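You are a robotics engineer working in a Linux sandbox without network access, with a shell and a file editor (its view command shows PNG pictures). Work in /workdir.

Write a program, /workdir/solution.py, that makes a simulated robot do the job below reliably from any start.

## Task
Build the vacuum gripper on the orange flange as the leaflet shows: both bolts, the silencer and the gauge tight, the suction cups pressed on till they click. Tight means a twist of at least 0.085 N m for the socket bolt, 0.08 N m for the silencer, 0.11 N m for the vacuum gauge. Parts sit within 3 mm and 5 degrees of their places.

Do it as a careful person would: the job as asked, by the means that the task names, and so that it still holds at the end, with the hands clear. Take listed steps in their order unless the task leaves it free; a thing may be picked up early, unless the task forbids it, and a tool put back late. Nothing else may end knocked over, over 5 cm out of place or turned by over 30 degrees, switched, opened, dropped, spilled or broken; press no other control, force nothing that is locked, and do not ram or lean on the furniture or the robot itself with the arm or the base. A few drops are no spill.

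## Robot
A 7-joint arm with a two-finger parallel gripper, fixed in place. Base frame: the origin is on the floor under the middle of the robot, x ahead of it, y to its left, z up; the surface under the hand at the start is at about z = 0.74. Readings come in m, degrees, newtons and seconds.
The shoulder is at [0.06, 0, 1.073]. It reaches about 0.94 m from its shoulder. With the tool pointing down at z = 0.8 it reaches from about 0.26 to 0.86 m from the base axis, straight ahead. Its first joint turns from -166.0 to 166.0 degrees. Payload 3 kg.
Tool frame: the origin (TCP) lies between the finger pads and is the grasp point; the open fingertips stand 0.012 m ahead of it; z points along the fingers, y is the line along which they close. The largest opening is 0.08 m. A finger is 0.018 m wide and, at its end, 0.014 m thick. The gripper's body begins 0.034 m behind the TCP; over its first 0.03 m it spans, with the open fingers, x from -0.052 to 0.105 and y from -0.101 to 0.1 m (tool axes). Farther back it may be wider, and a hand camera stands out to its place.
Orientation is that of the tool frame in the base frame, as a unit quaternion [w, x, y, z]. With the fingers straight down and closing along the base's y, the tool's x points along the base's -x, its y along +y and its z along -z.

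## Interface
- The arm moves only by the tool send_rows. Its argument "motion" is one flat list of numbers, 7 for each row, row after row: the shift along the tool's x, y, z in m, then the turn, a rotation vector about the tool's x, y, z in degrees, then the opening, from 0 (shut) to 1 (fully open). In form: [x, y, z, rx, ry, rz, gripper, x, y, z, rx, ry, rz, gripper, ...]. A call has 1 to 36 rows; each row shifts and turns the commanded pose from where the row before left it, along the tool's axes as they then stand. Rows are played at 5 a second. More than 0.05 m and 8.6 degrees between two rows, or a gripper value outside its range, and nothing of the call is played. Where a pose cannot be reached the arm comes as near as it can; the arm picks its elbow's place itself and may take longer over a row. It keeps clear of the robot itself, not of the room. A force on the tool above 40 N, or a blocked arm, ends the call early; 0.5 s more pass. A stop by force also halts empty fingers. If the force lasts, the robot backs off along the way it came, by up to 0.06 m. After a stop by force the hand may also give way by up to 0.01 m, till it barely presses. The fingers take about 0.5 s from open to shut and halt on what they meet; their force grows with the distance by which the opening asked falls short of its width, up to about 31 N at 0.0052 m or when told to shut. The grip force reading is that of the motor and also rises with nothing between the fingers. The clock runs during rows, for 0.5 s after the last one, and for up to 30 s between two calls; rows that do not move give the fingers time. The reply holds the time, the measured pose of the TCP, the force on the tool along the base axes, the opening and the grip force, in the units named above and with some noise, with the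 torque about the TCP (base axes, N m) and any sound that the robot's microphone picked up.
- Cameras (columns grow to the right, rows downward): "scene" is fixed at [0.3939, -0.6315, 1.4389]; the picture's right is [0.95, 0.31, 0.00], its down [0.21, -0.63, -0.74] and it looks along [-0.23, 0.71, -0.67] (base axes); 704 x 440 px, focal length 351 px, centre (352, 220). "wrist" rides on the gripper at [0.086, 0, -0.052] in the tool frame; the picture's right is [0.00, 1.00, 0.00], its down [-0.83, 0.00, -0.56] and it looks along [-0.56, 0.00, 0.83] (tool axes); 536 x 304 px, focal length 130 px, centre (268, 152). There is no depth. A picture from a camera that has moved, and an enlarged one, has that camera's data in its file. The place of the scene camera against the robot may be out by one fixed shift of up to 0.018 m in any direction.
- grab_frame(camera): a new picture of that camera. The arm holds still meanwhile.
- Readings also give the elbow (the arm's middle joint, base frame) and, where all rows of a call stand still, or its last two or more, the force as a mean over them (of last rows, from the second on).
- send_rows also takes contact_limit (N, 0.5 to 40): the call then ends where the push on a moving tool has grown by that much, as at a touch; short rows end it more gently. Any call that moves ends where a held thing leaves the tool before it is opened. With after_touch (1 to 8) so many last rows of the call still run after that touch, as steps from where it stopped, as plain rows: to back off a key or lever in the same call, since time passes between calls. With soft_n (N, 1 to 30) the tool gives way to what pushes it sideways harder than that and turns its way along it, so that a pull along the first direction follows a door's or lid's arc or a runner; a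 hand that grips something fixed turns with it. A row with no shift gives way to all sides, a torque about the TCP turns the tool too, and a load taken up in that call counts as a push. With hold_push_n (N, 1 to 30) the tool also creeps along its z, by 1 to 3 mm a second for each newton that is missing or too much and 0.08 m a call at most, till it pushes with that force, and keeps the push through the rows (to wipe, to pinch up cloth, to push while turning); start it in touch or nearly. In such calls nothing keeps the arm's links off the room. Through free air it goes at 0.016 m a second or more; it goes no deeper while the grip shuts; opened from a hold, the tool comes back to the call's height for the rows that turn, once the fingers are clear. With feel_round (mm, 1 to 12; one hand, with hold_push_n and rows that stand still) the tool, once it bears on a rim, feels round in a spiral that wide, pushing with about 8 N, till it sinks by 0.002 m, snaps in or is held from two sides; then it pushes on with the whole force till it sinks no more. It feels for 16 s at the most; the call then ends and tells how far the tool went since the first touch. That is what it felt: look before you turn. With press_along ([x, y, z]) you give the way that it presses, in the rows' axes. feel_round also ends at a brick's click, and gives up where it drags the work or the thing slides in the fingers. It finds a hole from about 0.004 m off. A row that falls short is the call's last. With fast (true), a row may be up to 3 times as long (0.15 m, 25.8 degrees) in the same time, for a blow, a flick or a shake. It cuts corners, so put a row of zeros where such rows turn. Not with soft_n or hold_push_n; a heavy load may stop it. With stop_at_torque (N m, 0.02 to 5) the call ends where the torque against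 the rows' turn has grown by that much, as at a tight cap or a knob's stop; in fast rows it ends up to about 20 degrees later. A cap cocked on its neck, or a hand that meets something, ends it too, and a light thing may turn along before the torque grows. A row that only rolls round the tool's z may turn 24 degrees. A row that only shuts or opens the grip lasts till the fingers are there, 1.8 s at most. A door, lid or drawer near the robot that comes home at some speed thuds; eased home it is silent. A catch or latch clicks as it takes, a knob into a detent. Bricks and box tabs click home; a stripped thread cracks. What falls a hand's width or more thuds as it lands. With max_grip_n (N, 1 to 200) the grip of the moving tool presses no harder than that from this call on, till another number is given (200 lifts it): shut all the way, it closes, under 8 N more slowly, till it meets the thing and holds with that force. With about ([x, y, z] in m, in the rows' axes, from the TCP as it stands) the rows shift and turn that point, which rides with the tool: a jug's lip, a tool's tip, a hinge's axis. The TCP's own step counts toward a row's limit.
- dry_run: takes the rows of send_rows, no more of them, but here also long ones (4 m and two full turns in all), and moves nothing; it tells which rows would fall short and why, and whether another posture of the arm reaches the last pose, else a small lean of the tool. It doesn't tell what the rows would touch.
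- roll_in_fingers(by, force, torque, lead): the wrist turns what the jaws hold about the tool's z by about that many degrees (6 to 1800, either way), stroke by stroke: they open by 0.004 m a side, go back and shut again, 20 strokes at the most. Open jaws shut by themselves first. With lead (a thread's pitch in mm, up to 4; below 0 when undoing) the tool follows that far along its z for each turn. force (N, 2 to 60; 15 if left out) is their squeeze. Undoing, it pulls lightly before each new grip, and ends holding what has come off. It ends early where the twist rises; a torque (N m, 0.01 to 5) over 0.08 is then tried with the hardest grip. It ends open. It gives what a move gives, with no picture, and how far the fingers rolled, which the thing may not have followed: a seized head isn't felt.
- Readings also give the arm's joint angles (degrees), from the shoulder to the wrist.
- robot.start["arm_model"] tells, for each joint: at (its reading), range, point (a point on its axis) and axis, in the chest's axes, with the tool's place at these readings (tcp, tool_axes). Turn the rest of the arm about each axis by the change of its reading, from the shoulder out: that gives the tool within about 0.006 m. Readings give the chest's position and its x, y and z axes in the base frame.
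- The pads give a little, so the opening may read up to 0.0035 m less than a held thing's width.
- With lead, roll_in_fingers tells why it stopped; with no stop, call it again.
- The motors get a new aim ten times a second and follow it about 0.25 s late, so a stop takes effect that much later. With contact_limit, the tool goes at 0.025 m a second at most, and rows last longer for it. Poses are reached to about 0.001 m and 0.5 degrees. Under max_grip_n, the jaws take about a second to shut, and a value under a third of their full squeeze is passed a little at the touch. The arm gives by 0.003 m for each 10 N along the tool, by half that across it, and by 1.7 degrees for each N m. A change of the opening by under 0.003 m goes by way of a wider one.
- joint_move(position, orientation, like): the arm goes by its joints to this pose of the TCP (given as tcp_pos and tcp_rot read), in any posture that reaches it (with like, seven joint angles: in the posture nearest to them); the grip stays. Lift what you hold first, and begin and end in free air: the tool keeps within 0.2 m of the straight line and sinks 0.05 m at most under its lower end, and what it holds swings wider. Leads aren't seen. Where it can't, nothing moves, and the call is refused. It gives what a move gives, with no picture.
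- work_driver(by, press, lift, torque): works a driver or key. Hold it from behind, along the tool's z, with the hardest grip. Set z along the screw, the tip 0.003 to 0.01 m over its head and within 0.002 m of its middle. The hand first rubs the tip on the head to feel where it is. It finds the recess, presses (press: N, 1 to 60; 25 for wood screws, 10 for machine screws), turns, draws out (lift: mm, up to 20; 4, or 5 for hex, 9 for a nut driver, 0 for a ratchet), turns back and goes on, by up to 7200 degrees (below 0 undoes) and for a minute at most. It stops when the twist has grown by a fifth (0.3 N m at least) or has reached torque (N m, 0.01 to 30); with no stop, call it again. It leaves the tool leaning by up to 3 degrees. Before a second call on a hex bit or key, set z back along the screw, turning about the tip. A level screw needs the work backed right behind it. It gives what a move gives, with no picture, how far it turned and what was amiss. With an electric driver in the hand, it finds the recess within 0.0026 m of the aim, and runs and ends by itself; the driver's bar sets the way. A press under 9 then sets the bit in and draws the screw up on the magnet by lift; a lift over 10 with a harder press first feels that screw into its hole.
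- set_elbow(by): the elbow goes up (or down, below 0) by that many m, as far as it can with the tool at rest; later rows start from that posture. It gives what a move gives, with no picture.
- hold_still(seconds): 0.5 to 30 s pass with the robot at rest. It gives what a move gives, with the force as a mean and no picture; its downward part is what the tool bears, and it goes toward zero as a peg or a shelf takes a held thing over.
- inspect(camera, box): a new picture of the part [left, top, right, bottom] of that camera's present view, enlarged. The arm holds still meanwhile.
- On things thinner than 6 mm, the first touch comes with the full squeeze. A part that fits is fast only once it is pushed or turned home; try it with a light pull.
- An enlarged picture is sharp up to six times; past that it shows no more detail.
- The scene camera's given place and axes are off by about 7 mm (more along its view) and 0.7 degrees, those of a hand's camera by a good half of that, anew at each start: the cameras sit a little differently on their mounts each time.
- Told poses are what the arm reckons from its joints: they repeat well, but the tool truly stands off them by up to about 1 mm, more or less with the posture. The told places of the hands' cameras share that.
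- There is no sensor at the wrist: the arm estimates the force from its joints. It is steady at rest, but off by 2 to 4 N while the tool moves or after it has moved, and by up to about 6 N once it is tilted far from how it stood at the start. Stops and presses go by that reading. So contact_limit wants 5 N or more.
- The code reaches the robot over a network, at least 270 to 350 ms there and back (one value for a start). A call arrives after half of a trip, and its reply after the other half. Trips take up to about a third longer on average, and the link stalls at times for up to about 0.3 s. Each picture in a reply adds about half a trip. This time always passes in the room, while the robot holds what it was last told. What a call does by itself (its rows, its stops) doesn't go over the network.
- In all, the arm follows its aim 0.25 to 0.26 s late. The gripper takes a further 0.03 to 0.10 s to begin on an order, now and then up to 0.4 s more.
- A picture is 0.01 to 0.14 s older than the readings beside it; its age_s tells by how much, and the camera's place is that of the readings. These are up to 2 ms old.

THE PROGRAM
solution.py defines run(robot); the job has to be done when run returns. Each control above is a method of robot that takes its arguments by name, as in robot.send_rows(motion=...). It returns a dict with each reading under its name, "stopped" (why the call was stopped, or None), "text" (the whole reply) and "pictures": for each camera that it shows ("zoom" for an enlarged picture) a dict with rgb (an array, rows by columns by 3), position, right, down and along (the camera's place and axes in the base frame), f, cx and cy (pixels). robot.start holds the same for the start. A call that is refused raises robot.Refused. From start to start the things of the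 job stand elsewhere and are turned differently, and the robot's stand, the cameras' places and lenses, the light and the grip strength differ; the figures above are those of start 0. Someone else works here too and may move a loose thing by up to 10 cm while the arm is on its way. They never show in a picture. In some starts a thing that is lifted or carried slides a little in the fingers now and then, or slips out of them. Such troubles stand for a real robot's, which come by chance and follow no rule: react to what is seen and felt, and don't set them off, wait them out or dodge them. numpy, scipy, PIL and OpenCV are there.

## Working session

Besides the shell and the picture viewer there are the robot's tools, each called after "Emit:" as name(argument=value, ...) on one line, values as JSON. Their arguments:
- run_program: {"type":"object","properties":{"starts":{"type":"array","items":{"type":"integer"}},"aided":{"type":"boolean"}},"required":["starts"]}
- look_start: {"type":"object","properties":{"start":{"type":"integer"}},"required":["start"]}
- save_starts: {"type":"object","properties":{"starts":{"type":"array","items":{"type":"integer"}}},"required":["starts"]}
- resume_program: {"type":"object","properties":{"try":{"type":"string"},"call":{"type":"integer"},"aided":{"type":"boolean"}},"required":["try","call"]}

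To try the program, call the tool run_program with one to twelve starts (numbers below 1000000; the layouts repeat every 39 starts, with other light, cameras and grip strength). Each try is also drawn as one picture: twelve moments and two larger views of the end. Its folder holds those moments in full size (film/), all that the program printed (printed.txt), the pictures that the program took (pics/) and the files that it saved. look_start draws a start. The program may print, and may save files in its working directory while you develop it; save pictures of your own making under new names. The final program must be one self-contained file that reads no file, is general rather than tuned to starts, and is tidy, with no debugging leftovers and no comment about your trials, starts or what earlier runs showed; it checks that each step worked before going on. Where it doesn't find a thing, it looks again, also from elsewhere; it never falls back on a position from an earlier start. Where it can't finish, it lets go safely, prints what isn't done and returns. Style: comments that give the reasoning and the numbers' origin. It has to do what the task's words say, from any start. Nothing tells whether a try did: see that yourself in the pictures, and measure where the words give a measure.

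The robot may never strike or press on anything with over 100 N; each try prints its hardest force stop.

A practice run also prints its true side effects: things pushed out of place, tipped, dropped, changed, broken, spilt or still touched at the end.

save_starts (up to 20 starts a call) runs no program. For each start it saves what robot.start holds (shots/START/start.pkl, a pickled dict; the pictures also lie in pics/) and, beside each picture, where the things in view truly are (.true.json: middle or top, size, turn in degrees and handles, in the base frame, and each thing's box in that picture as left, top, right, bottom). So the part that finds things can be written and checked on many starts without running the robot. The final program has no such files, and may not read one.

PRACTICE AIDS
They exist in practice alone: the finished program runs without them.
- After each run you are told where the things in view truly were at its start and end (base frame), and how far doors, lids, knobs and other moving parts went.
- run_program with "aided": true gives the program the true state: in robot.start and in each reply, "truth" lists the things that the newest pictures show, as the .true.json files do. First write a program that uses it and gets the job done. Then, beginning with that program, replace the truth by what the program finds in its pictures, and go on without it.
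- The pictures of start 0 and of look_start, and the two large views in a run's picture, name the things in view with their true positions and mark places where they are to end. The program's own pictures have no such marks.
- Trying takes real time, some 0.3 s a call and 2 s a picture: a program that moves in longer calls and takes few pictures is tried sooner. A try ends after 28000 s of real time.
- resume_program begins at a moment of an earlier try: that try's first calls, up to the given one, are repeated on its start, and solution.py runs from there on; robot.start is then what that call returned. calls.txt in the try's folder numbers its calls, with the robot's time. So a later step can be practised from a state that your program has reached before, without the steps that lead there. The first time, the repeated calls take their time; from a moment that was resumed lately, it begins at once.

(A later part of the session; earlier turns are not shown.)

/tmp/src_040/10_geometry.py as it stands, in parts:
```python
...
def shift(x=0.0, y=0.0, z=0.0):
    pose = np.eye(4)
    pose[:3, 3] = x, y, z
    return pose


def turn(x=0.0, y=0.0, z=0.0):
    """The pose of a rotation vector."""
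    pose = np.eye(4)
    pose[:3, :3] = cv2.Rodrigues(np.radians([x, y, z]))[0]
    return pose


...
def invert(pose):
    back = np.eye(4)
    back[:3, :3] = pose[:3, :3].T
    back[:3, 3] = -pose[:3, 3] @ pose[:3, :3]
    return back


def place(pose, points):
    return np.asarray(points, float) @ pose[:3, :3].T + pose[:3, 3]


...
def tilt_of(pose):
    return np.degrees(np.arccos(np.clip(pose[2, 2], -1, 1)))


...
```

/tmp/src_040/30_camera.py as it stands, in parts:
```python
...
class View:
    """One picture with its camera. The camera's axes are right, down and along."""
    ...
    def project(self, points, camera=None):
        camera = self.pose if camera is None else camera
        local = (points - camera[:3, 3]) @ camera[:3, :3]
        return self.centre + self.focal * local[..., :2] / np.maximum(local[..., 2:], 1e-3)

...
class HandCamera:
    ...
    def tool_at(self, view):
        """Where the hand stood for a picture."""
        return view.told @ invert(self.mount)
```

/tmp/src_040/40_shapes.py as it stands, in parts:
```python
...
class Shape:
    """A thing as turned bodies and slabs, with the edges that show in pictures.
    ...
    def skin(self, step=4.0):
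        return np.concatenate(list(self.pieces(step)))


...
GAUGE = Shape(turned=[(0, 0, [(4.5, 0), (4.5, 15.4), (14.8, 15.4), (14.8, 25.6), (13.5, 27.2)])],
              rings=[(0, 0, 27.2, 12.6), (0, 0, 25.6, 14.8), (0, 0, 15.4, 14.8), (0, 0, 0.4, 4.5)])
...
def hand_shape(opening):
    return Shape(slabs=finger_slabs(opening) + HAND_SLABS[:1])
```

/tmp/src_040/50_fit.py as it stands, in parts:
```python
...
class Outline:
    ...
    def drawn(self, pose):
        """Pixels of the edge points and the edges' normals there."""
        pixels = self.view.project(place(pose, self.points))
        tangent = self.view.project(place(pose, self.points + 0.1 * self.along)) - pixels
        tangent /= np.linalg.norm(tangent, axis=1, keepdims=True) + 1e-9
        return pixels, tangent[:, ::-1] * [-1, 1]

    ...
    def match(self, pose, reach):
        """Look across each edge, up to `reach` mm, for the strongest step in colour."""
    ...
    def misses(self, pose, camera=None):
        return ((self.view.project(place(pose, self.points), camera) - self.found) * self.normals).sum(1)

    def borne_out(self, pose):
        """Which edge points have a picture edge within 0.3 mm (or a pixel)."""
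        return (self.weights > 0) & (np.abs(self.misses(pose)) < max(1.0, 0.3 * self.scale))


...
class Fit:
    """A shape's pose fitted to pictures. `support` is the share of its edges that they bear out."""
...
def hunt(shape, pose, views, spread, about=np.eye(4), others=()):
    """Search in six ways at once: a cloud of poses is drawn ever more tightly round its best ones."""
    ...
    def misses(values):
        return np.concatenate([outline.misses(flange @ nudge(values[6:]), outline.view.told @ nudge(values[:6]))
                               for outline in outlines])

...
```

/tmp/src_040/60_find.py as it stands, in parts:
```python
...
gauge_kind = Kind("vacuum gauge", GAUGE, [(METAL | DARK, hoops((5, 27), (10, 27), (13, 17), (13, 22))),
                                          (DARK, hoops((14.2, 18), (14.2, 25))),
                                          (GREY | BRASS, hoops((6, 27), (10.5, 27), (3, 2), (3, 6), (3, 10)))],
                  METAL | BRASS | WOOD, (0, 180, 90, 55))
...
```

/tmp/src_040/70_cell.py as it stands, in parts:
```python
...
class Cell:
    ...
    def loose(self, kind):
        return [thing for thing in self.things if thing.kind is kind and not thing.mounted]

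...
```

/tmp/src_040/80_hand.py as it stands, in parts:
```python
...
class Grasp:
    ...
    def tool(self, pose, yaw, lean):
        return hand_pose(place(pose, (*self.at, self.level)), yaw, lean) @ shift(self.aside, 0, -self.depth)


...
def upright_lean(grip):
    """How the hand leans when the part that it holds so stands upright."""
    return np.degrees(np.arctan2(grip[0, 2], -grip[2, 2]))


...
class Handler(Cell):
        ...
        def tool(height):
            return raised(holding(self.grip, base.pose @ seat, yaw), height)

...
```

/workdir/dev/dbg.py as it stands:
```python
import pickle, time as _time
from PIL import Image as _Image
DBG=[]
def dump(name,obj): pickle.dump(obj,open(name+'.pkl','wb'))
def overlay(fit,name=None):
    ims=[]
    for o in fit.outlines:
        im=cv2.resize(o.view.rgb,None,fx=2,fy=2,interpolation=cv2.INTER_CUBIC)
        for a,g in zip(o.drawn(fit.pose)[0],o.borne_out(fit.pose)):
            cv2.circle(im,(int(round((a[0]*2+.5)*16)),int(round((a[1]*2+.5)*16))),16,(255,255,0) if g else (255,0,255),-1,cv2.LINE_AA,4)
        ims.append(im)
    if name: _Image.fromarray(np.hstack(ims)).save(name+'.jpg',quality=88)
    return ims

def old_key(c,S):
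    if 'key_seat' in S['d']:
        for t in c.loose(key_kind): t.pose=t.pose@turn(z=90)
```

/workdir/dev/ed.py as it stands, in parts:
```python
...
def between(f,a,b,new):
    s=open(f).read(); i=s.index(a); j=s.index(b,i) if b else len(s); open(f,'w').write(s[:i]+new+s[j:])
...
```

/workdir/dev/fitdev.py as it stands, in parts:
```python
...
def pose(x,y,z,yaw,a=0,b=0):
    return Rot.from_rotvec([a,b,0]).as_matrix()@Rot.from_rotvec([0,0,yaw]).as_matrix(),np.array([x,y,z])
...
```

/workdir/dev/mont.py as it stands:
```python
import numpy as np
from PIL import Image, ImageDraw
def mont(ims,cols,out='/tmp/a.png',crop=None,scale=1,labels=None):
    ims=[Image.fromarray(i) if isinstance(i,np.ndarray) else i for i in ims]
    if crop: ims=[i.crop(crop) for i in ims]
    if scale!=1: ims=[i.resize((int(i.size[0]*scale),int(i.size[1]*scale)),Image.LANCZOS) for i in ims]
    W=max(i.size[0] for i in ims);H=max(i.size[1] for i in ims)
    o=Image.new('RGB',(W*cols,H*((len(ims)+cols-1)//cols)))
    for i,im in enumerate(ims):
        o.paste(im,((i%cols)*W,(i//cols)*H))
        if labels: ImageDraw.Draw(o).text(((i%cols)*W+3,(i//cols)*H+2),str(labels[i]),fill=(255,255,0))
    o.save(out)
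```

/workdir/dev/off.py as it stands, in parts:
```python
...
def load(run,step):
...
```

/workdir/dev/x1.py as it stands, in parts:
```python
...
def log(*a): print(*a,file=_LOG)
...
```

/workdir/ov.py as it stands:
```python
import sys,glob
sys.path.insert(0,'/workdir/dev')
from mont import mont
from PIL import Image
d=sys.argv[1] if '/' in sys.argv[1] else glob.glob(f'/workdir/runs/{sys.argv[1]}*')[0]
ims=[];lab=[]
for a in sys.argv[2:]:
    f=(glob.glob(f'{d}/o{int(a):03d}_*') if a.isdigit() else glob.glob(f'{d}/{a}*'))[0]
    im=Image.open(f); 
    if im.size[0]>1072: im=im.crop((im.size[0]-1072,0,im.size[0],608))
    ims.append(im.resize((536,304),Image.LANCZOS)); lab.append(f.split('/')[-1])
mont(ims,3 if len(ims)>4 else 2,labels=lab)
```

```bash
cd /workdir; cat > dev/g1.py <<'E'
exec(open('/workdir/dev/off.py').read())
import json
from PIL import Image
RUN='/workdir/runs/040_start117'
c=load('040_start117',11)
def pic(n,run=RUN,cc=None):
    cc=cc or c
    j=json.load(open(glob.glob(f'{run}/pics/{n:03d}_*.json')[0])); j={k:np.array(v) if isinstance(v,list) else v for k,v in j.items()}
    j['rgb']=np.array(Image.open(glob.glob(f'{run}/pics/{n:03d}_*.png')[0]).convert('RGB'))
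    v=View(j,cc.camera.correction); v.tool=cc.camera.tool_at(v); v.screens=[(hand_shape(39),v.tool)]; return v
def crop(fit,k=5,half=26):
    out=[]
    for o in fit.outlines:
        m=o.view.project(place(fit.pose,[0,0,13.5])); h=half*o.scale; s=520/(2*h)
        M=np.array([[s,0,260-s*m[0]],[0,s,260-s*m[1]]])
        im=cv2.warpAffine(o.view.rgb,M,(520,520),flags=cv2.INTER_CUBIC); im=(255*(im/255)**.6).astype(np.uint8)
        for a,g in zip(o.drawn(fit.pose)[0],o.borne_out(fit.pose)):
            p=M@[*a,1]; cv2.circle(im,(int(p[0]*16),int(p[1]*16)),18,(255,255,0) if g else (255,0,255),-1,cv2.LINE_AA,4)
        out.append(Image.fromarray(im))
    return out
if __name__=='__main__':
    G=Shape(turned=[(0,0,[(4.5,0),(4.5,6.3),(5.9,6.3),(5.9,14.4),(13.6,14.4),(14.8,15.6),(14.8,25.6),(13.5,27.2)])],rings=[(0,0,27.2,12.6),(0,0,25.6,14.8),(0,0,15.6,14.8),(0,0,14.4,13.6),(0,0,.4,4.5),(0,0,6.3,5.9)])
    up=[pic(n) for n in (382,384,386)]; ly=[pic(n) for n in (415,417,419)]
    g=c.loose(gauge_kind)[0]
    f=Fit(G,g.pose,up,(2,2,1,0,0,0)); f=Fit(G,f.pose,up,(2,2,1,0,0,0)); print(f.support,f.pose[:3,3])
    best=None
    for yaw in range(0,360,15):
        p=shift(489,599,740)@turn(z=yaw)@gauge_kind.rests[3]
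        h=Fit(G,p,ly,(3,3,1,3,3,5),about=invert(p)@shift(*place(p,gauge_kind.middle)),reaches=(3,2,1,.5))
        if not best or h.support>best.support: best=h
    h=Fit(G,best.pose,ly,(3,3,3,5,5,0),about=shift(z=13)); print(h.support,h.pose[:3,3],tilt_of(h.pose),place(h.pose,G.skin(1))[:,2].min())
    mont(crop(f)+crop(h),3)
E
python3 dev/g1.py
```

```text
0.8418181818181818 [483.07 599.86 740.46]
0.6281645569620253 [477.37 599.84 743.42] 54.19406478060289 739.7682867611833
```

View /tmp/a.png

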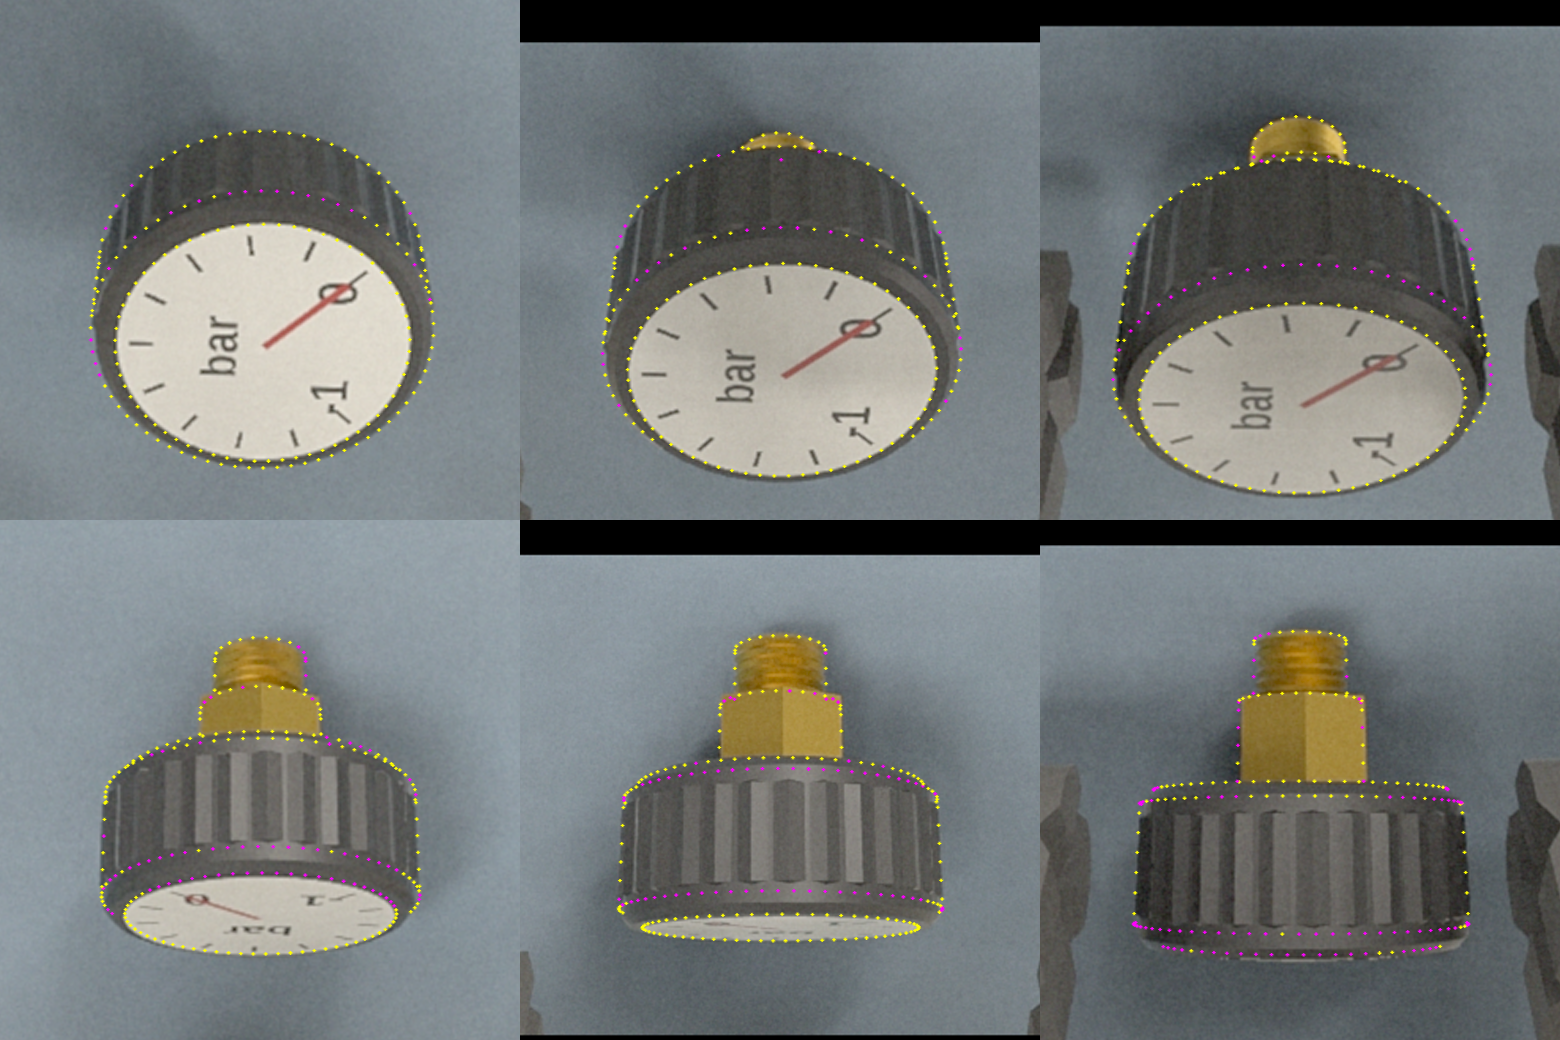

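```bash
cd /workdir; cat > dev/g2.py <<'E'
__name__='x'
exec(open('/workdir/dev/g1.py').read())
def mkG(p):
    H,rd,R,zl,zh,zb,rb,zx,rx,rs,z0,rt=p
    return Shape(turned=[(0,0,[(rs,0),(rs,zx),(rx,zx),(rx,zb),(rb,zb),(R,zl),(R,zh),(rt,H)])],rings=[(0,0,H,rd),(0,0,zh,R),(0,0,zl,R),(0,0,zb,rb),(0,0,z0,rs),(0,0,zx,rx)])
p=np.array([27.3,12.6,14.8,16.6,25.2,14.4,13.6,6.3,5.9,4.5,.4,13.5])
up=[pic(n) for n in (382,384,386)]; ly=[pic(n) for n in (415,417,419)]
g=c.loose(gauge_kind)[0]; G=mkG(p)
f=Fit(G,g.pose,up,(2,2,1,0,0,0)); 
best=None
for yaw in range(0,360,15):
    q=shift(489,599,740)@turn(z=yaw)@gauge_kind.rests[3]
    h=Fit(G,q,ly,(3,3,1,3,3,5),about=invert(q)@shift(*place(q,gauge_kind.middle)),reaches=(3,2,1,.5))
    if not best or h.support>best.support: best=h
h=best
def score(p):
    G=mkG(p); a=Fit(G,f.pose,up,(2,2,1,0,0,0),reaches=(.5,.4)); b=Fit(G,h.pose,ly,(3,3,3,5,5,0),about=shift(z=13),reaches=(.5,.4))
    s=[np.mean(np.concatenate([(o.weights>0)/(1+(o.misses(x.pose)/o.scale/.2)**2) for o in x.outlines])) for x in (a,b)]
    return sum(s),a,b
s,f,h=score(p); print(s)
for step in (.3,.15,.15,.08):
    for i in range(len(p)):
        for d in (step,-step):
            while True:
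                q=p.copy(); q[i]+=d; t,a,b=score(q)
                if t>s+.002: s,p,f,h=t,q,a,b
                else: break
    print(s,p,f.support,h.support,f.pose[2,3],tilt_of(h.pose),place(h.pose,mkG(p).skin(1))[:,2].min())
mont(crop(f)+crop(h),3)
E
python3 dev/g2.py
```

```text
1.168286350809413
1.2208542295522644 [27.3 12.6 14.8 16.6 24.9 14.4 13.9  6.   5.9  4.5  0.4 13.8] 0.7767857142857143 0.7917329093799682 740.4197122203575 54.660339083122 739.5183762659325
1.2930050127414399 [27.3  12.45 14.8  16.6  24.9  14.4  13.9   5.85  5.75  4.35  0.4  13.8 ] 0.8010849909584087 0.8068181818181818 740.747999379487 54.54990233809075 739.693906065579
1.2930050127414399 [27.3  12.45 14.8  16.6  24.9  14.4  13.9   5.85  5.75  4.35  0.4  13.8 ] 0.8010849909584087 0.8068181818181818 740.747999379487 54.54990233809075 739.693906065579
1.2961972952479852 [27.3  12.45 14.8  16.68 24.9  14.4  13.9   5.85  5.75  4.35  0.4  13.8 ] 0.7967625899280576 0.8168557536466775 740.7476704299396 54.52652112019898 739.7018603742856
```

View /tmp/a.png

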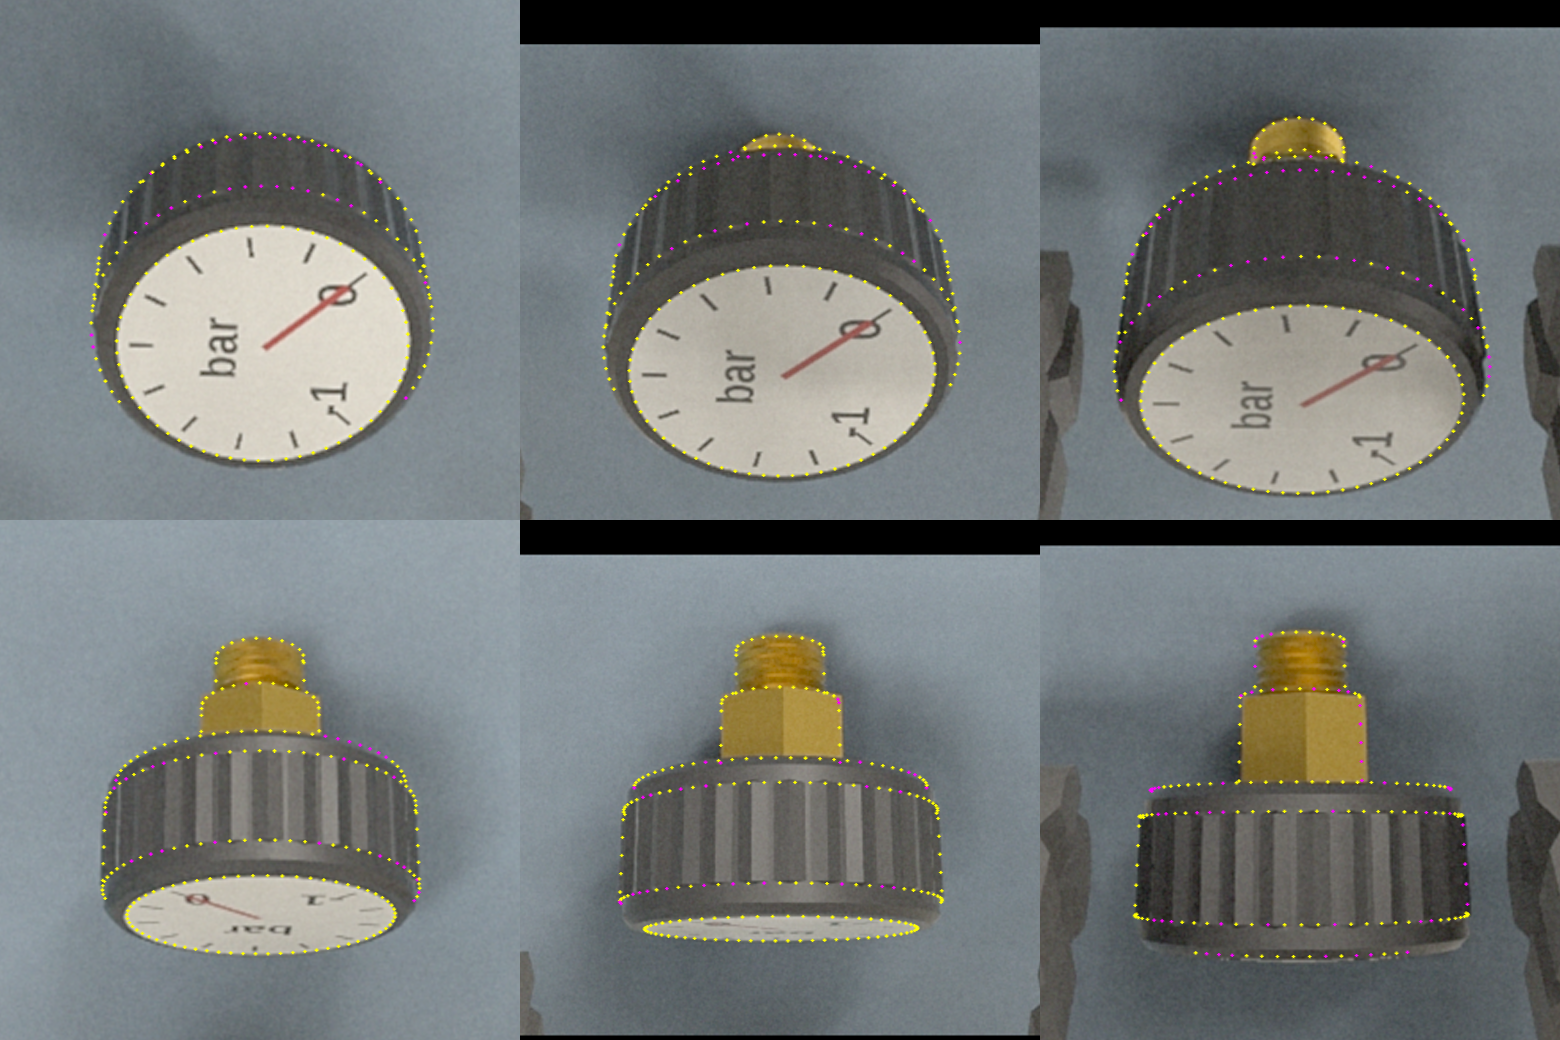

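```bash
cd /workdir; cat > dev/g3.py <<'E'
__name__='x'
exec(open('/workdir/dev/g1.py').read())
prof=[(4.4,0),(4.4,6),(5.8,6),(5.8,14.4),(13.8,14.4),(14.8,16.4),(14.8,25.2),(13.8,27.3)]
V={'old':GAUGE,
 'a':Shape(turned=[(0,0,prof)],rings=[(0,0,27.3,12.5),(0,0,24.9,14.8),(0,0,16.7,14.8),(0,0,14.4,13.8),(0,0,.4,4.4),(0,0,6,5.8)]),
 'b':Shape(turned=[(0,0,prof)],rings=[(0,0,27.3,12.5),(0,0,24.9,14.8),(0,0,14.4,13.8),(0,0,.4,4.4),(0,0,6,5.8)]),
 'c':Shape(turned=[(0,0,prof)],rings=[(0,0,27.3,12.5),(0,0,25.2,14.8),(0,0,14.4,13.8),(0,0,.4,4.4)])}
up=[pic(n) for n in (382,384,386)]; ly=[pic(n) for n in (415,417,419)]
g=c.loose(gauge_kind)[0]; ims=[]
for k,G in V.items():
    f=Fit(G,g.pose,up,(2,2,1,0,0,0)); f=Fit(G,f.pose,up,(2,2,1,0,0,0))
    best=None
    for yaw in range(0,360,15):
        q=shift(489,599,740)@turn(z=yaw)@gauge_kind.rests[3]
        h=Fit(G,q,ly,(3,3,1,3,3,5),about=invert(q)@shift(*place(q,gauge_kind.middle)),reaches=(3,2,1,.5))
        if not best or h.support>best.support: best=h
    h=Fit(G,best.pose,ly,(2,2,1,3,3,0),about=shift(z=13))
    print(k,f'{f.support:.2f}',f.pose[:3,3],f'{h.support:.2f}',h.pose[:3,3],round(tilt_of(h.pose),1))
    grip=invert(ly[-1].tool)@h.pose; print('   grip',grip[:3,3],upright_lean(grip).round(1))
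    for n in (422,424,439,443,458,480,566):
        v=pic(n); v.screens=[(hand_shape(27.8),v.tool)]
        fit=Fit(G,v.tool@grip,[v],(0.3,1,.7,1,2,0),about=invert(grip))
        slid=hunt(G,v.tool@grip,[v],(2,.3,3,.5,12,0),invert(grip)@shift(-5.5,0,9))
        o=Fit(G,slid,[v],(1,.5,1,1,2,0),about=invert(slid)@v.tool)
        a,b=invert(v.tool)@fit.pose,invert(v.tool)@o.pose
        print('  ',n,f'{fit.support:.2f}',a[:3,3],upright_lean(a).round(1),f'| {o.support:.2f}',b[:3,3],upright_lean(b).round(1))
        if k=='a' and n>422: ims+=crop(o)
mont(ims,3)
E
python3 dev/g3.py
```

```text
old 0.83 [483.07 599.98 740.4 ] 0.62 [477.55 599.7  743.19] 54.7
   grip [ 6.68  0.31 26.64] -34.8
   422 0.39 [ 6.69  0.08 26.54] -34.8 | 0.61 [ 7.86 -0.53 25.22] -28.4
   424 0.41 [ 6.67  0.   26.76] -34.7 | 0.61 [ 7.75 -0.52 25.32] -28.5
   439 0.42 [ 6.83  0.03 26.69] -35.0 | 0.62 [ 7.81 -0.11 25.23] -28.6
   443 0.31 [ 6.6  -0.16 26.24] -34.6 | 0.63 [13.74  0.13 20.67] -55.9
   458 0.34 [ 6.87 -0.02 26.3 ] -35.2 | 0.53 [17.44  0.32 18.77] -53.5
   480 0.28 [ 6.2  -0.27 26.2 ] -33.9 | 0.49 [14.9   0.04 19.16] -51.2
   566 0.35 [ 6.67  0.11 26.49] -34.8 | 0.55 [14.78 -0.51 20.53] -51.4
a 0.80 [483.08 599.58 740.64] 0.81 [477.4  599.76 743.28] 54.5
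   grip [ 6.85  0.38 26.6 ] -34.7
   422 0.86 [ 6.62  0.25 26.69] -33.9 | 0.88 [ 7.02  0.22 26.26] -33.1
   424 0.81 [ 6.6  -0.05 26.8 ] -33.8 | 0.84 [ 7.02 -0.06 26.45] -33.5
   439 0.79 [ 6.82  0.03 26.77] -34.3 | 0.68 [10.83  0.13 23.06] -36.2
   443 0.25 [ 6.58 -0.3  26.44] -34.2 | 0.66 [12.06 -0.05 22.6 ] -51.5
   458 0.31 [ 6.93 -0.14 26.35] -34.9 | 0.66 [13.07 -0.04 21.7 ] -49.6
   480 0.30 [ 5.81  0.2  26.51] -32.6 | 0.62 [12.38  0.01 20.91] -47.8
   566 0.35 [ 6.79  0.25 26.47] -34.6 | 0.67 [14.19 -0.02 21.05] -48.3
b 0.87 [483.07 599.59 740.63] 0.83 [477.41 599.78 743.25] 54.6
   grip [ 6.82  0.39 26.62] -34.7
   422 0.87 [ 6.59  0.25 26.71] -33.9 | 0.89 [ 6.94  0.23 26.33] -33.2
   424 0.83 [ 6.56 -0.05 26.82] -33.8 | 0.85 [ 7.07 -0.04 26.41] -33.5
   439 0.82 [ 6.79  0.04 26.82] -34.3 | 0.81 [10.59  0.08 23.37] -37.0
   443 0.36 [ 6.67 -0.02 25.91] -34.6 | 0.76 [14.55  0.07 19.66] -55.4
   458 0.26 [ 7.11 -0.07 26.24] -35.4 | 0.75 [13.28 -0.09 21.73] -51.3
   480 0.28 [ 6.    0.03 26.5 ] -33.1 | 0.68 [14.49  0.09 18.71] -53.0
   566 0.30 [ 6.97  0.31 26.15] -35.1 | 0.57 [16.74 -0.24 18.61] -56.4
c 0.86 [483.07 599.63 740.61] 0.75 [477.45 599.75 743.18] 54.5
   grip [ 6.76  0.36 26.68] -34.6
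   422 0.73 [ 6.35  0.23 26.95] -33.6 | 0.77 [ 6.95  0.21 26.32] -33.1
   424 0.79 [ 6.62 -0.03 26.93] -34.1 | 0.77 [ 6.97 -0.06 26.6 ] -33.9
   439 0.74 [ 6.81 -0.01 26.9 ] -34.5 | 0.81 [ 8.95  0.03 24.55] -36.4
   443 0.30 [ 6.93 -0.15 26.09] -35.1 | 0.71 [14.34  0.12 19.95] -56.6
   458 0.24 [ 6.72 -0.2  26.4 ] -34.6 | 0.61 [16.46  0.12 18.71] -59.1
   480 0.21 [ 6.04 -0.23 26.68] -33.2 | 0.60 [14.09 -0.02 19.58] -47.7
   566 0.27 [ 7.3   0.16 26.55] -35.7 | 0.75 [14.45  0.   20.92] -48.4
```

View /tmp/a.png

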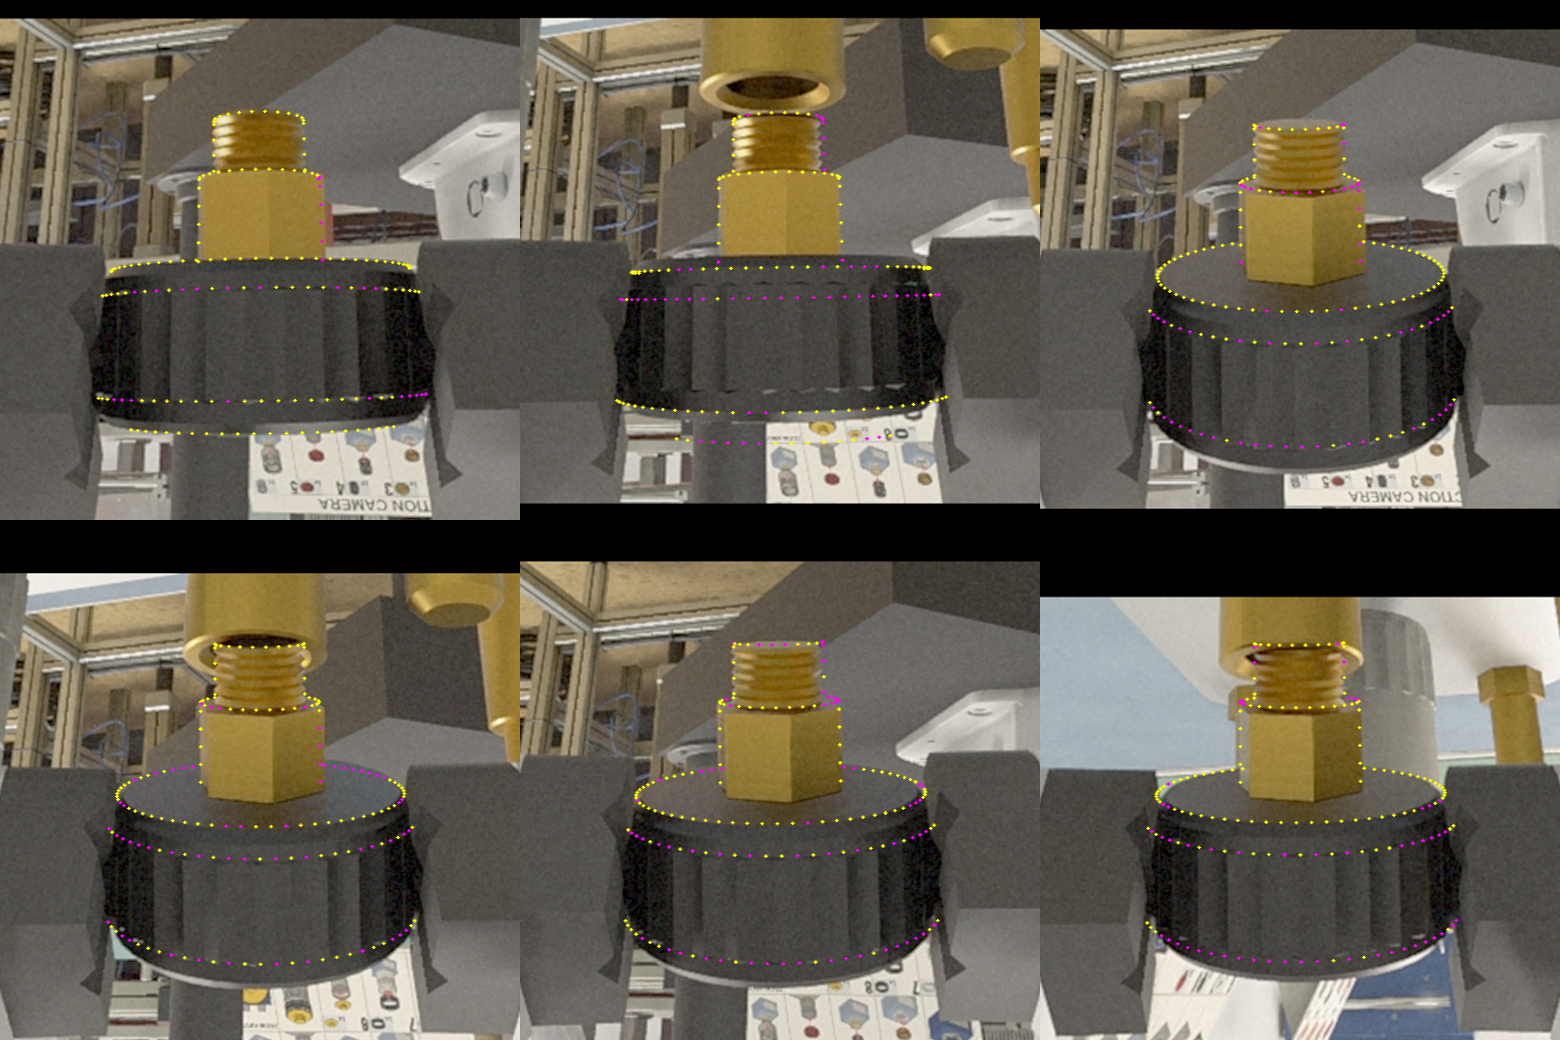

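```bash
cd /workdir; cat dev/ed.py; python3 - <<'E'
exec(open('/workdir/dev/ed.py').read())
between(S,'GAUGE = Shape(','CUP = Shape(','''GAUGE = Shape(turned=[(0, 0, [(4.4, 0), (4.4, 6), (5.8, 6), (5.8, 14.4), (13.8, 14.4), (14.8, 16.4), (14.8, 25.2), (13.8, 27.3)])],
              rings=[(0, 0, 27.3, 12.5), (0, 0, 24.9, 14.8), (0, 0, 14.4, 13.8), (0, 0, 6, 5.8), (0, 0, 0.4, 4.4)])
''')
E
grep -n -A3 "^GAUGE =" src/40_shapes.py
cat > dev/gs.py <<'E'
import glob,re,sys,collections,numpy as np
D=collections.defaultdict(list)
for pre in sys.argv[1:]:
  for d in sorted(glob.glob(f'/workdir/runs/{pre}_*')):
    L=open(d+'/log.txt').read().split('\n'); i=0; lean=0; tilt=0
    while i<len(L):
        m=re.match(r'> pick .* tilt (\S+) yaw \S+ lean (\S+)',L[i])
        if m: tilt,lean=float(m[1]),float(m[2])
        m=re.match(r' o(\d+) check_grip (\w+) (\S+)',L[i])
        if m:
            s=float(m[3]); t=None
            if s<.82:
                n=re.match(r' o(\d+) check_grip (\w+) (\S+)',L[i+1])
                if n: t=float(n[3]); i+=1
            D[m[2],'square' if abs(lean)<5 and tilt<5 else 'slant'].append((s,t,d.split('/')[-1],m[1],lean,tilt))
        i+=1
for k,v in sorted(D.items()):
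    s=np.array([a[0] for a in v]); ad=[a for a in v if a[1] and a[1]>a[0]+.1]
    print(k,len(v),np.percentile(s,[5,25,50,75]).round(2),'adopted',len(ad),[(a[2][1:3]+a[2][9:],a[3],a[0],a[1],a[4]) for a in ad][:9])
E
python3 dev/gs.py 034 038 040
```

```text
def sub(f,a,b,n=1):
    s=open(f).read(); assert s.count(a)>=1,(f,a); open(f,'w').write(s.replace(a,b) if n==0 else s.replace(a,b,n))
def between(f,a,b,new):
    s=open(f).read(); i=s.index(a); j=s.index(b,i) if b else len(s); open(f,'w').write(s[:i]+new+s[j:])
A,C,S,F,D,L,H,J=[f'/workdir/src/{n}.py' for n in('20_arm','30_camera','40_shapes','50_fit','60_find','70_cell','80_hand','90_job')]
131:GAUGE = Shape(turned=[(0, 0, [(4.4, 0), (4.4, 6), (5.8, 6), (5.8, 14.4), (13.8, 14.4), (14.8, 16.4), (14.8, 25.2), (13.8, 27.3)])],
132-              rings=[(0, 0, 27.3, 12.5), (0, 0, 24.9, 14.8), (0, 0, 14.4, 13.8), (0, 0, 6, 5.8), (0, 0, 0.4, 4.4)])
133-CUP = Shape(turned=[(0, 0, [(7.2, 0), (7.5, 1.2), (7.5, 10.8), (13, 14), (13, 15.5), (8.5, 19.8), (15, 25), (15, 26)])],
134-            rings=[(0, 0, 26, 15), (0, 0, 25, 15), (0, 0, 14, 13), (0, 0, 0.3, 7.2)])
('BOLT', 'slant') 39 [0.72 0.82 0.86 0.87] adopted 0 []
('BOLT', 'square') 277 [0.74 0.8  0.83 0.86] adopted 0 []
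('CARTRIDGE', 'slant') 28 [0.91 0.94 0.96 0.97] adopted 0 []
('CARTRIDGE', 'square') 122 [0.85 0.91 0.94 0.97] adopted 1 [('40121', '145', 0.63, 0.96, 0.0)]
('CUP', 'slant') 138 [0.74 0.84 0.89 0.92] adopted 6 [('3452', '162', 0.66, 0.91, -10.0), ('3452', '207', 0.74, 0.86, 10.0), ('3454', '168', 0.68, 0.87, -10.0), ('40117', '208', 0.68, 0.91, -10.0), ('40120', '169', 0.59, 0.79, -10.0), ('40120', '183', 0.57, 0.82, -10.0)]
('CUP', 'square') 459 [0.65 0.75 0.89 0.91] adopted 61 [('3443', '174', 0.69, 0.91, 0.0), ('3443', '220', 0.62, 0.93, 0.0), ('3445', '166', 0.73, 0.95, 0.0), ('3446', '21', 0.75, 0.92, 0.0), ('3446', '149', 0.73, 0.91, 0.0), ('3446', '164', 0.7, 0.92, 0.0), ('3446', '177', 0.73, 0.92, 0.0), ('3447', '191', 0.62, 0.92, 0.0), ('3447', '238', 0.69, 0.93, 0.0)]
('DISC', 'square') 159 [0.83 0.88 0.91 0.95] adopted 5 [('3862', '9', 0.13, 0.97, 0.0), ('3863', '11', 0.18, 0.97, 0.0), ('3867', '14', 0.17, 0.94, 0.0), ('40119', '9', 0.18, 0.95, 0.0), ('40121', '23', 0.19, 0.88, 0.0)]
('GAUGE', 'slant') 50 [0.38 0.48 0.78 0.82] adopted 5 [('40117', '137', 0.37, 0.67, 20.0), ('40117', '147', 0.32, 0.56, 20.0), ('40117', '165', 0.4, 0.54, 20.0), ('40117', '182', 0.36, 0.55, 20.0), ('40117', '190', 0.43, 0.59, 20.0)]
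('GAUGE', 'square') 122 [0.77 0.79 0.8  0.82] adopted 2 [('3863', '136', 0.34, 0.83, 0.0), ('3869', '153', 0.33, 0.83, 0.0)]
('KEY', 'slant') 42 [0.82 0.86 0.9  0.96] adopted 0 []
('KEY', 'square') 635 [0.81 0.9  0.94 0.97] adopted 15 [('3450', '79', 0.8, 0.98, 0.0), ('3450', '83', 0.75, 0.96, 0.0), ('3835', '139', 0.81, 0.97, 0.0), ('40113', '119', 0.35, 0.55, 0.0), ('40113', '121', 0.53, 0.75, 0.0), ('40113', '137', 0.39, 0.67, 0.0), ('40113', '140', 0.46, 0.7, 0.0), ('40115', '73', 0.81, 0.92, 0.0), ('40115', '91', 0.79, 0.93, 0.0)]
('PLATE', 'slant') 20 [0.83 0.87 0.88 0.9 ] adopted 1 [('3454', '23', 0.39, 0.86, 30.0)]
('PLATE', 'square') 147 [0.56 0.84 0.87 0.88] adopted 9 [('3447', '22', 0.59, 0.89, 0.0), ('3447', '30', 0.42, 0.88, 0.0), ('3447', '33', 0.45, 0.89, 0.0), ('3863', '28', 0.31, 0.89, 0.0), ('40111', '60', 0.48, 0.86, 0.0), ('40112', '23', 0.55, 0.83, 0.0), ('40117', '23', 0.44, 0.84, 0.0), ('40117', '26', 0.39, 0.84, 0.0), ('40120', '36', 0.28, 0.85, 0.0)]
('SILENCER', 'slant') 38 [0.76 0.79 0.84 0.86] adopted 0 []
('SILENCER', 'square') 124 [0.64 0.71 0.75 0.79] adopted 0 []
```

```bash
cd /workdir; F='^     *\(suction\|peg\|drilled\|gauge stand\|socket\|silencer\|vacuum\|ejector\)'; awk '/==== 6 /,/==== 7 /' runs/040_start113/log.txt | cut -c1-200 | grep -v "$F" | sed -n '59,135p'; python3 ov.py runs/040_start113 117 118 120 122 138 141
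```

```text
> pick hex key t=625 call=367 [859. 335. 793.] tilt 0 yaw 241 lean -30 depth 0 ROUGH
 o108 fit_resting KEY 0.91 [ 0.75  1.33 -0.4  -0.21  0.16 -1.02]
 o109 fit_resting KEY 0.90 [ 0.78  1.34 -0.4  -0.21  0.15 -1.02]
 o110 fit_resting KEY 0.91 [ 0.83  1.35 -0.39 -0.02 -0.06 -0.14]
 o111 fit_resting KEY 0.88 [ 0.3   0.49  0.32 -0.12  0.06  0.03]
  home_in [0.29 0.4  0.28] 7.5s
 o112 fit_resting KEY 0.84 [ 0.17  0.25  0.05  0.06 -0.05  0.01]
> let_go  t=658 call=381
> survey t=661
     hex key [780. 303. 793.] tilt 1 0.00
> pick hex key t=680 call=405 [780. 303. 793.] tilt 1 yaw 240 lean 0 depth 0
 o114 fit_resting KEY 0.92 [-0.12 -0.85  0.09 -0.56 -0.78  0.69]
 o115 fit_resting KEY 0.91 [ 0.49 -0.63  0.15 -0.68 -0.71  0.69]
 o116 fit_resting KEY 0.93 [ 0.11 -0.7   0.17 -0.44 -0.4   0.11]
 o117 fit_resting KEY 0.81 [ 0.2   0.23 -0.23  0.04 -0.11 -0.01]
  home_in [0.13 0.23 0.08] 5.1s
 o118 fit_resting KEY 0.82 [ 0.26  0.5  -0.34  0.28 -0.15  0.06]
 o119 check_grip KEY 0.35 [ 0.01  0.65 -0.08  0.29 -0.63  0.11]
 o120 check_grip KEY 0.55 [ 0.21  0.29 -0.06  0.21 -0.74  0.11]
 o121 check_grip KEY 0.53 [ 0.04  0.08  0.04  0.07 -0.04 -0.04]
 o122 check_grip KEY 0.75 [-0.52 -0.26  0.22 -0.1   0.1   1.03]
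> bring drilled block t=703 call=418
 o123 check_grip KEY 0.82 [-0.05  0.05  0.17  0.1  -0.41 -0.08]
 o124 bring BLOCK 1.00 [-0.02  0.33  0.43  0.    0.    1.63]
 o125 check_grip KEY 0.69 [-0.05 -0.22  0.05 -0.17 -0.04  0.47]
 o126 check_grip KEY 0.78 [-0.11  0.28 -0.26  0.07  0.53 -1.01]
 o127 bring BLOCK 1.00 [ 0.14 -0.06  0.33  0.    0.    0.  ]
  home_in [ 0.3  -0.05 -0.07] 7.7s
 o128 check_grip KEY 0.74 [-0.05 -0.18  0.09 -0.13 -0.22  0.48]
 o129 check_grip KEY 0.77 [ 0.09  0.08 -0.03 -0.09 -0.27 -0.29]
  t=720.9 send_rows {'contact_limit': 7} 
     tcp_pos: [0.7816, 0.3042, 0.8515]; wrist_force: [0.6, -1.4, 3.9]; moment: [0.19, -0.06, 0.03]; width: 0.0168; grasp_force: 34.1
> let_go  t=721 call=431
> pick hex key t=724 call=433 [781. 304. 793.] tilt 0 yaw 242 lean 0 depth 0
 o130 fit_resting KEY 0.93 [-0.84 -0.47  0.11 -0.7   0.34  0.47]
 o131 fit_resting KEY 0.93 [-0.53 -0.75  0.09 -0.65  0.38  0.46]
 o132 fit_resting KEY 0.92 [-0.14 -0.28  0.23  0.2  -0.24  0.34]
 o133 fit_resting KEY 0.79 [ 0.19 -0.1   0.08 -0.11 -0.18  0.2 ]
  home_in [-0.15  0.35 -0.57] 11.1s
 o134 fit_resting KEY 0.71 [ 0.4   0.54 -0.28  0.34 -0.24  0.06]
 o135 check_grip KEY 0.34 [-0.01  0.18  0.09  0.1   0.31  1.22]
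 o136 check_grip KEY 0.36 [-0.   -0.01  0.02  0.06 -0.5  -0.83]
!! TROUBLE the hex key does not show in the fingers as it should ['tighten_bolt', 'take_key', 'pick', 'check_grip']
> recover  t=744 call=450
 o137 check_grip KEY 0.39 [ 0.01  0.3   0.07  0.16 -0.15  0.94]
 o138 check_grip KEY 0.67 [ 0.51  0.27  0.51  0.59 -0.27  1.08]
> survey t=749
     hex key [781. 304. 793.] tilt 1 0.00
 o140 check_grip KEY 0.46 [ 0.01  0.14 -0.15 -0.01  0.07  0.01]
 o141 check_grip KEY 0.70 [-0.29 -0.23 -0.37 -0.13  0.1   0.86]
> bring drilled block t=765 call=474
 o142 check_grip KEY 0.98 [ 0.08 -0.49 -0.14 -0.42  0.06  1.  ]
 o143 bring BLOCK 1.00 [ 0.01 -0.06  0.32  0.    0.   -0.02]
 o144 check_grip KEY 0.99 [ 0.09 -0.46 -0.11 -0.43  0.04  1.04]
 o145 bring BLOCK 0.99 [-0.03 -0.09  0.32  0.    0.    0.01]
  home_in [ 0.08 -0.3  -0.18] 9.8s
 o146 check_grip KEY 0.88 [ 0.08 -0.49 -0.25 -0.45  0.24  1.03]
  t=792.6 send_rows {'contact_limit': 7} 
     tcp_pos: [0.7809, 0.3049, 0.8489]; wrist_force: [0.2, -0.9, 3.2]; moment: [0.15, -0.09, 0.0]; width: 0.0168; grasp_force: 33.7
> let_go  t=793 call=489
> pick hex key t=796 call=491 [781. 304. 792.] tilt 0 yaw 240 lean 0 depth 0
 o147 fit_resting KEY 0.65 [-0.61  0.22  0.47 -0.34 -0.61  0.19]
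 o148 fit_resting KEY 0.92 [-0.59 -1.94  0.31 -2.61  0.81  0.18]
 o149 fit_resting KEY 0.95 [-0.48 -1.18  0.85 -0.25  0.07  0.  ]
> make_room hex key t=798 call=494
> draw_nearer hex key drilled block hex key t=798 call=494
> slide hex key t=798 call=494 [-23. -10.   0.]
> pick hex key t=798 call=494 [781. 306. 793.] tilt 4 yaw -29 lean 0 depth 0 ROUGH
 o150 fit_resting KEY 0.90 [-0.89  0.15 -0.4   0.17  0.05  0.07]
 o151 fit_resting KEY 0.70 [-1.08  0.04 -0.3   0.05  1.4   0.49]
 o152 fit_resting KEY 0.69 [-0.87  0.4  -0.33  0.33  0.9  -0.01]
 o153 fit_resting KEY 0.54 [-1.11  0.11  0.44  0.35  1.93  0.46]
  home_in [ 0.07 -0.57  0.71] 5.0s
 o154 fit_resting KEY 0.60 [-0.58  0.42  0.28  0.69  1.16  0.84]
> let_go  t=816 call=505
> survey t=820
     hex key [757. 293. 793.] tilt 2 0.00
```

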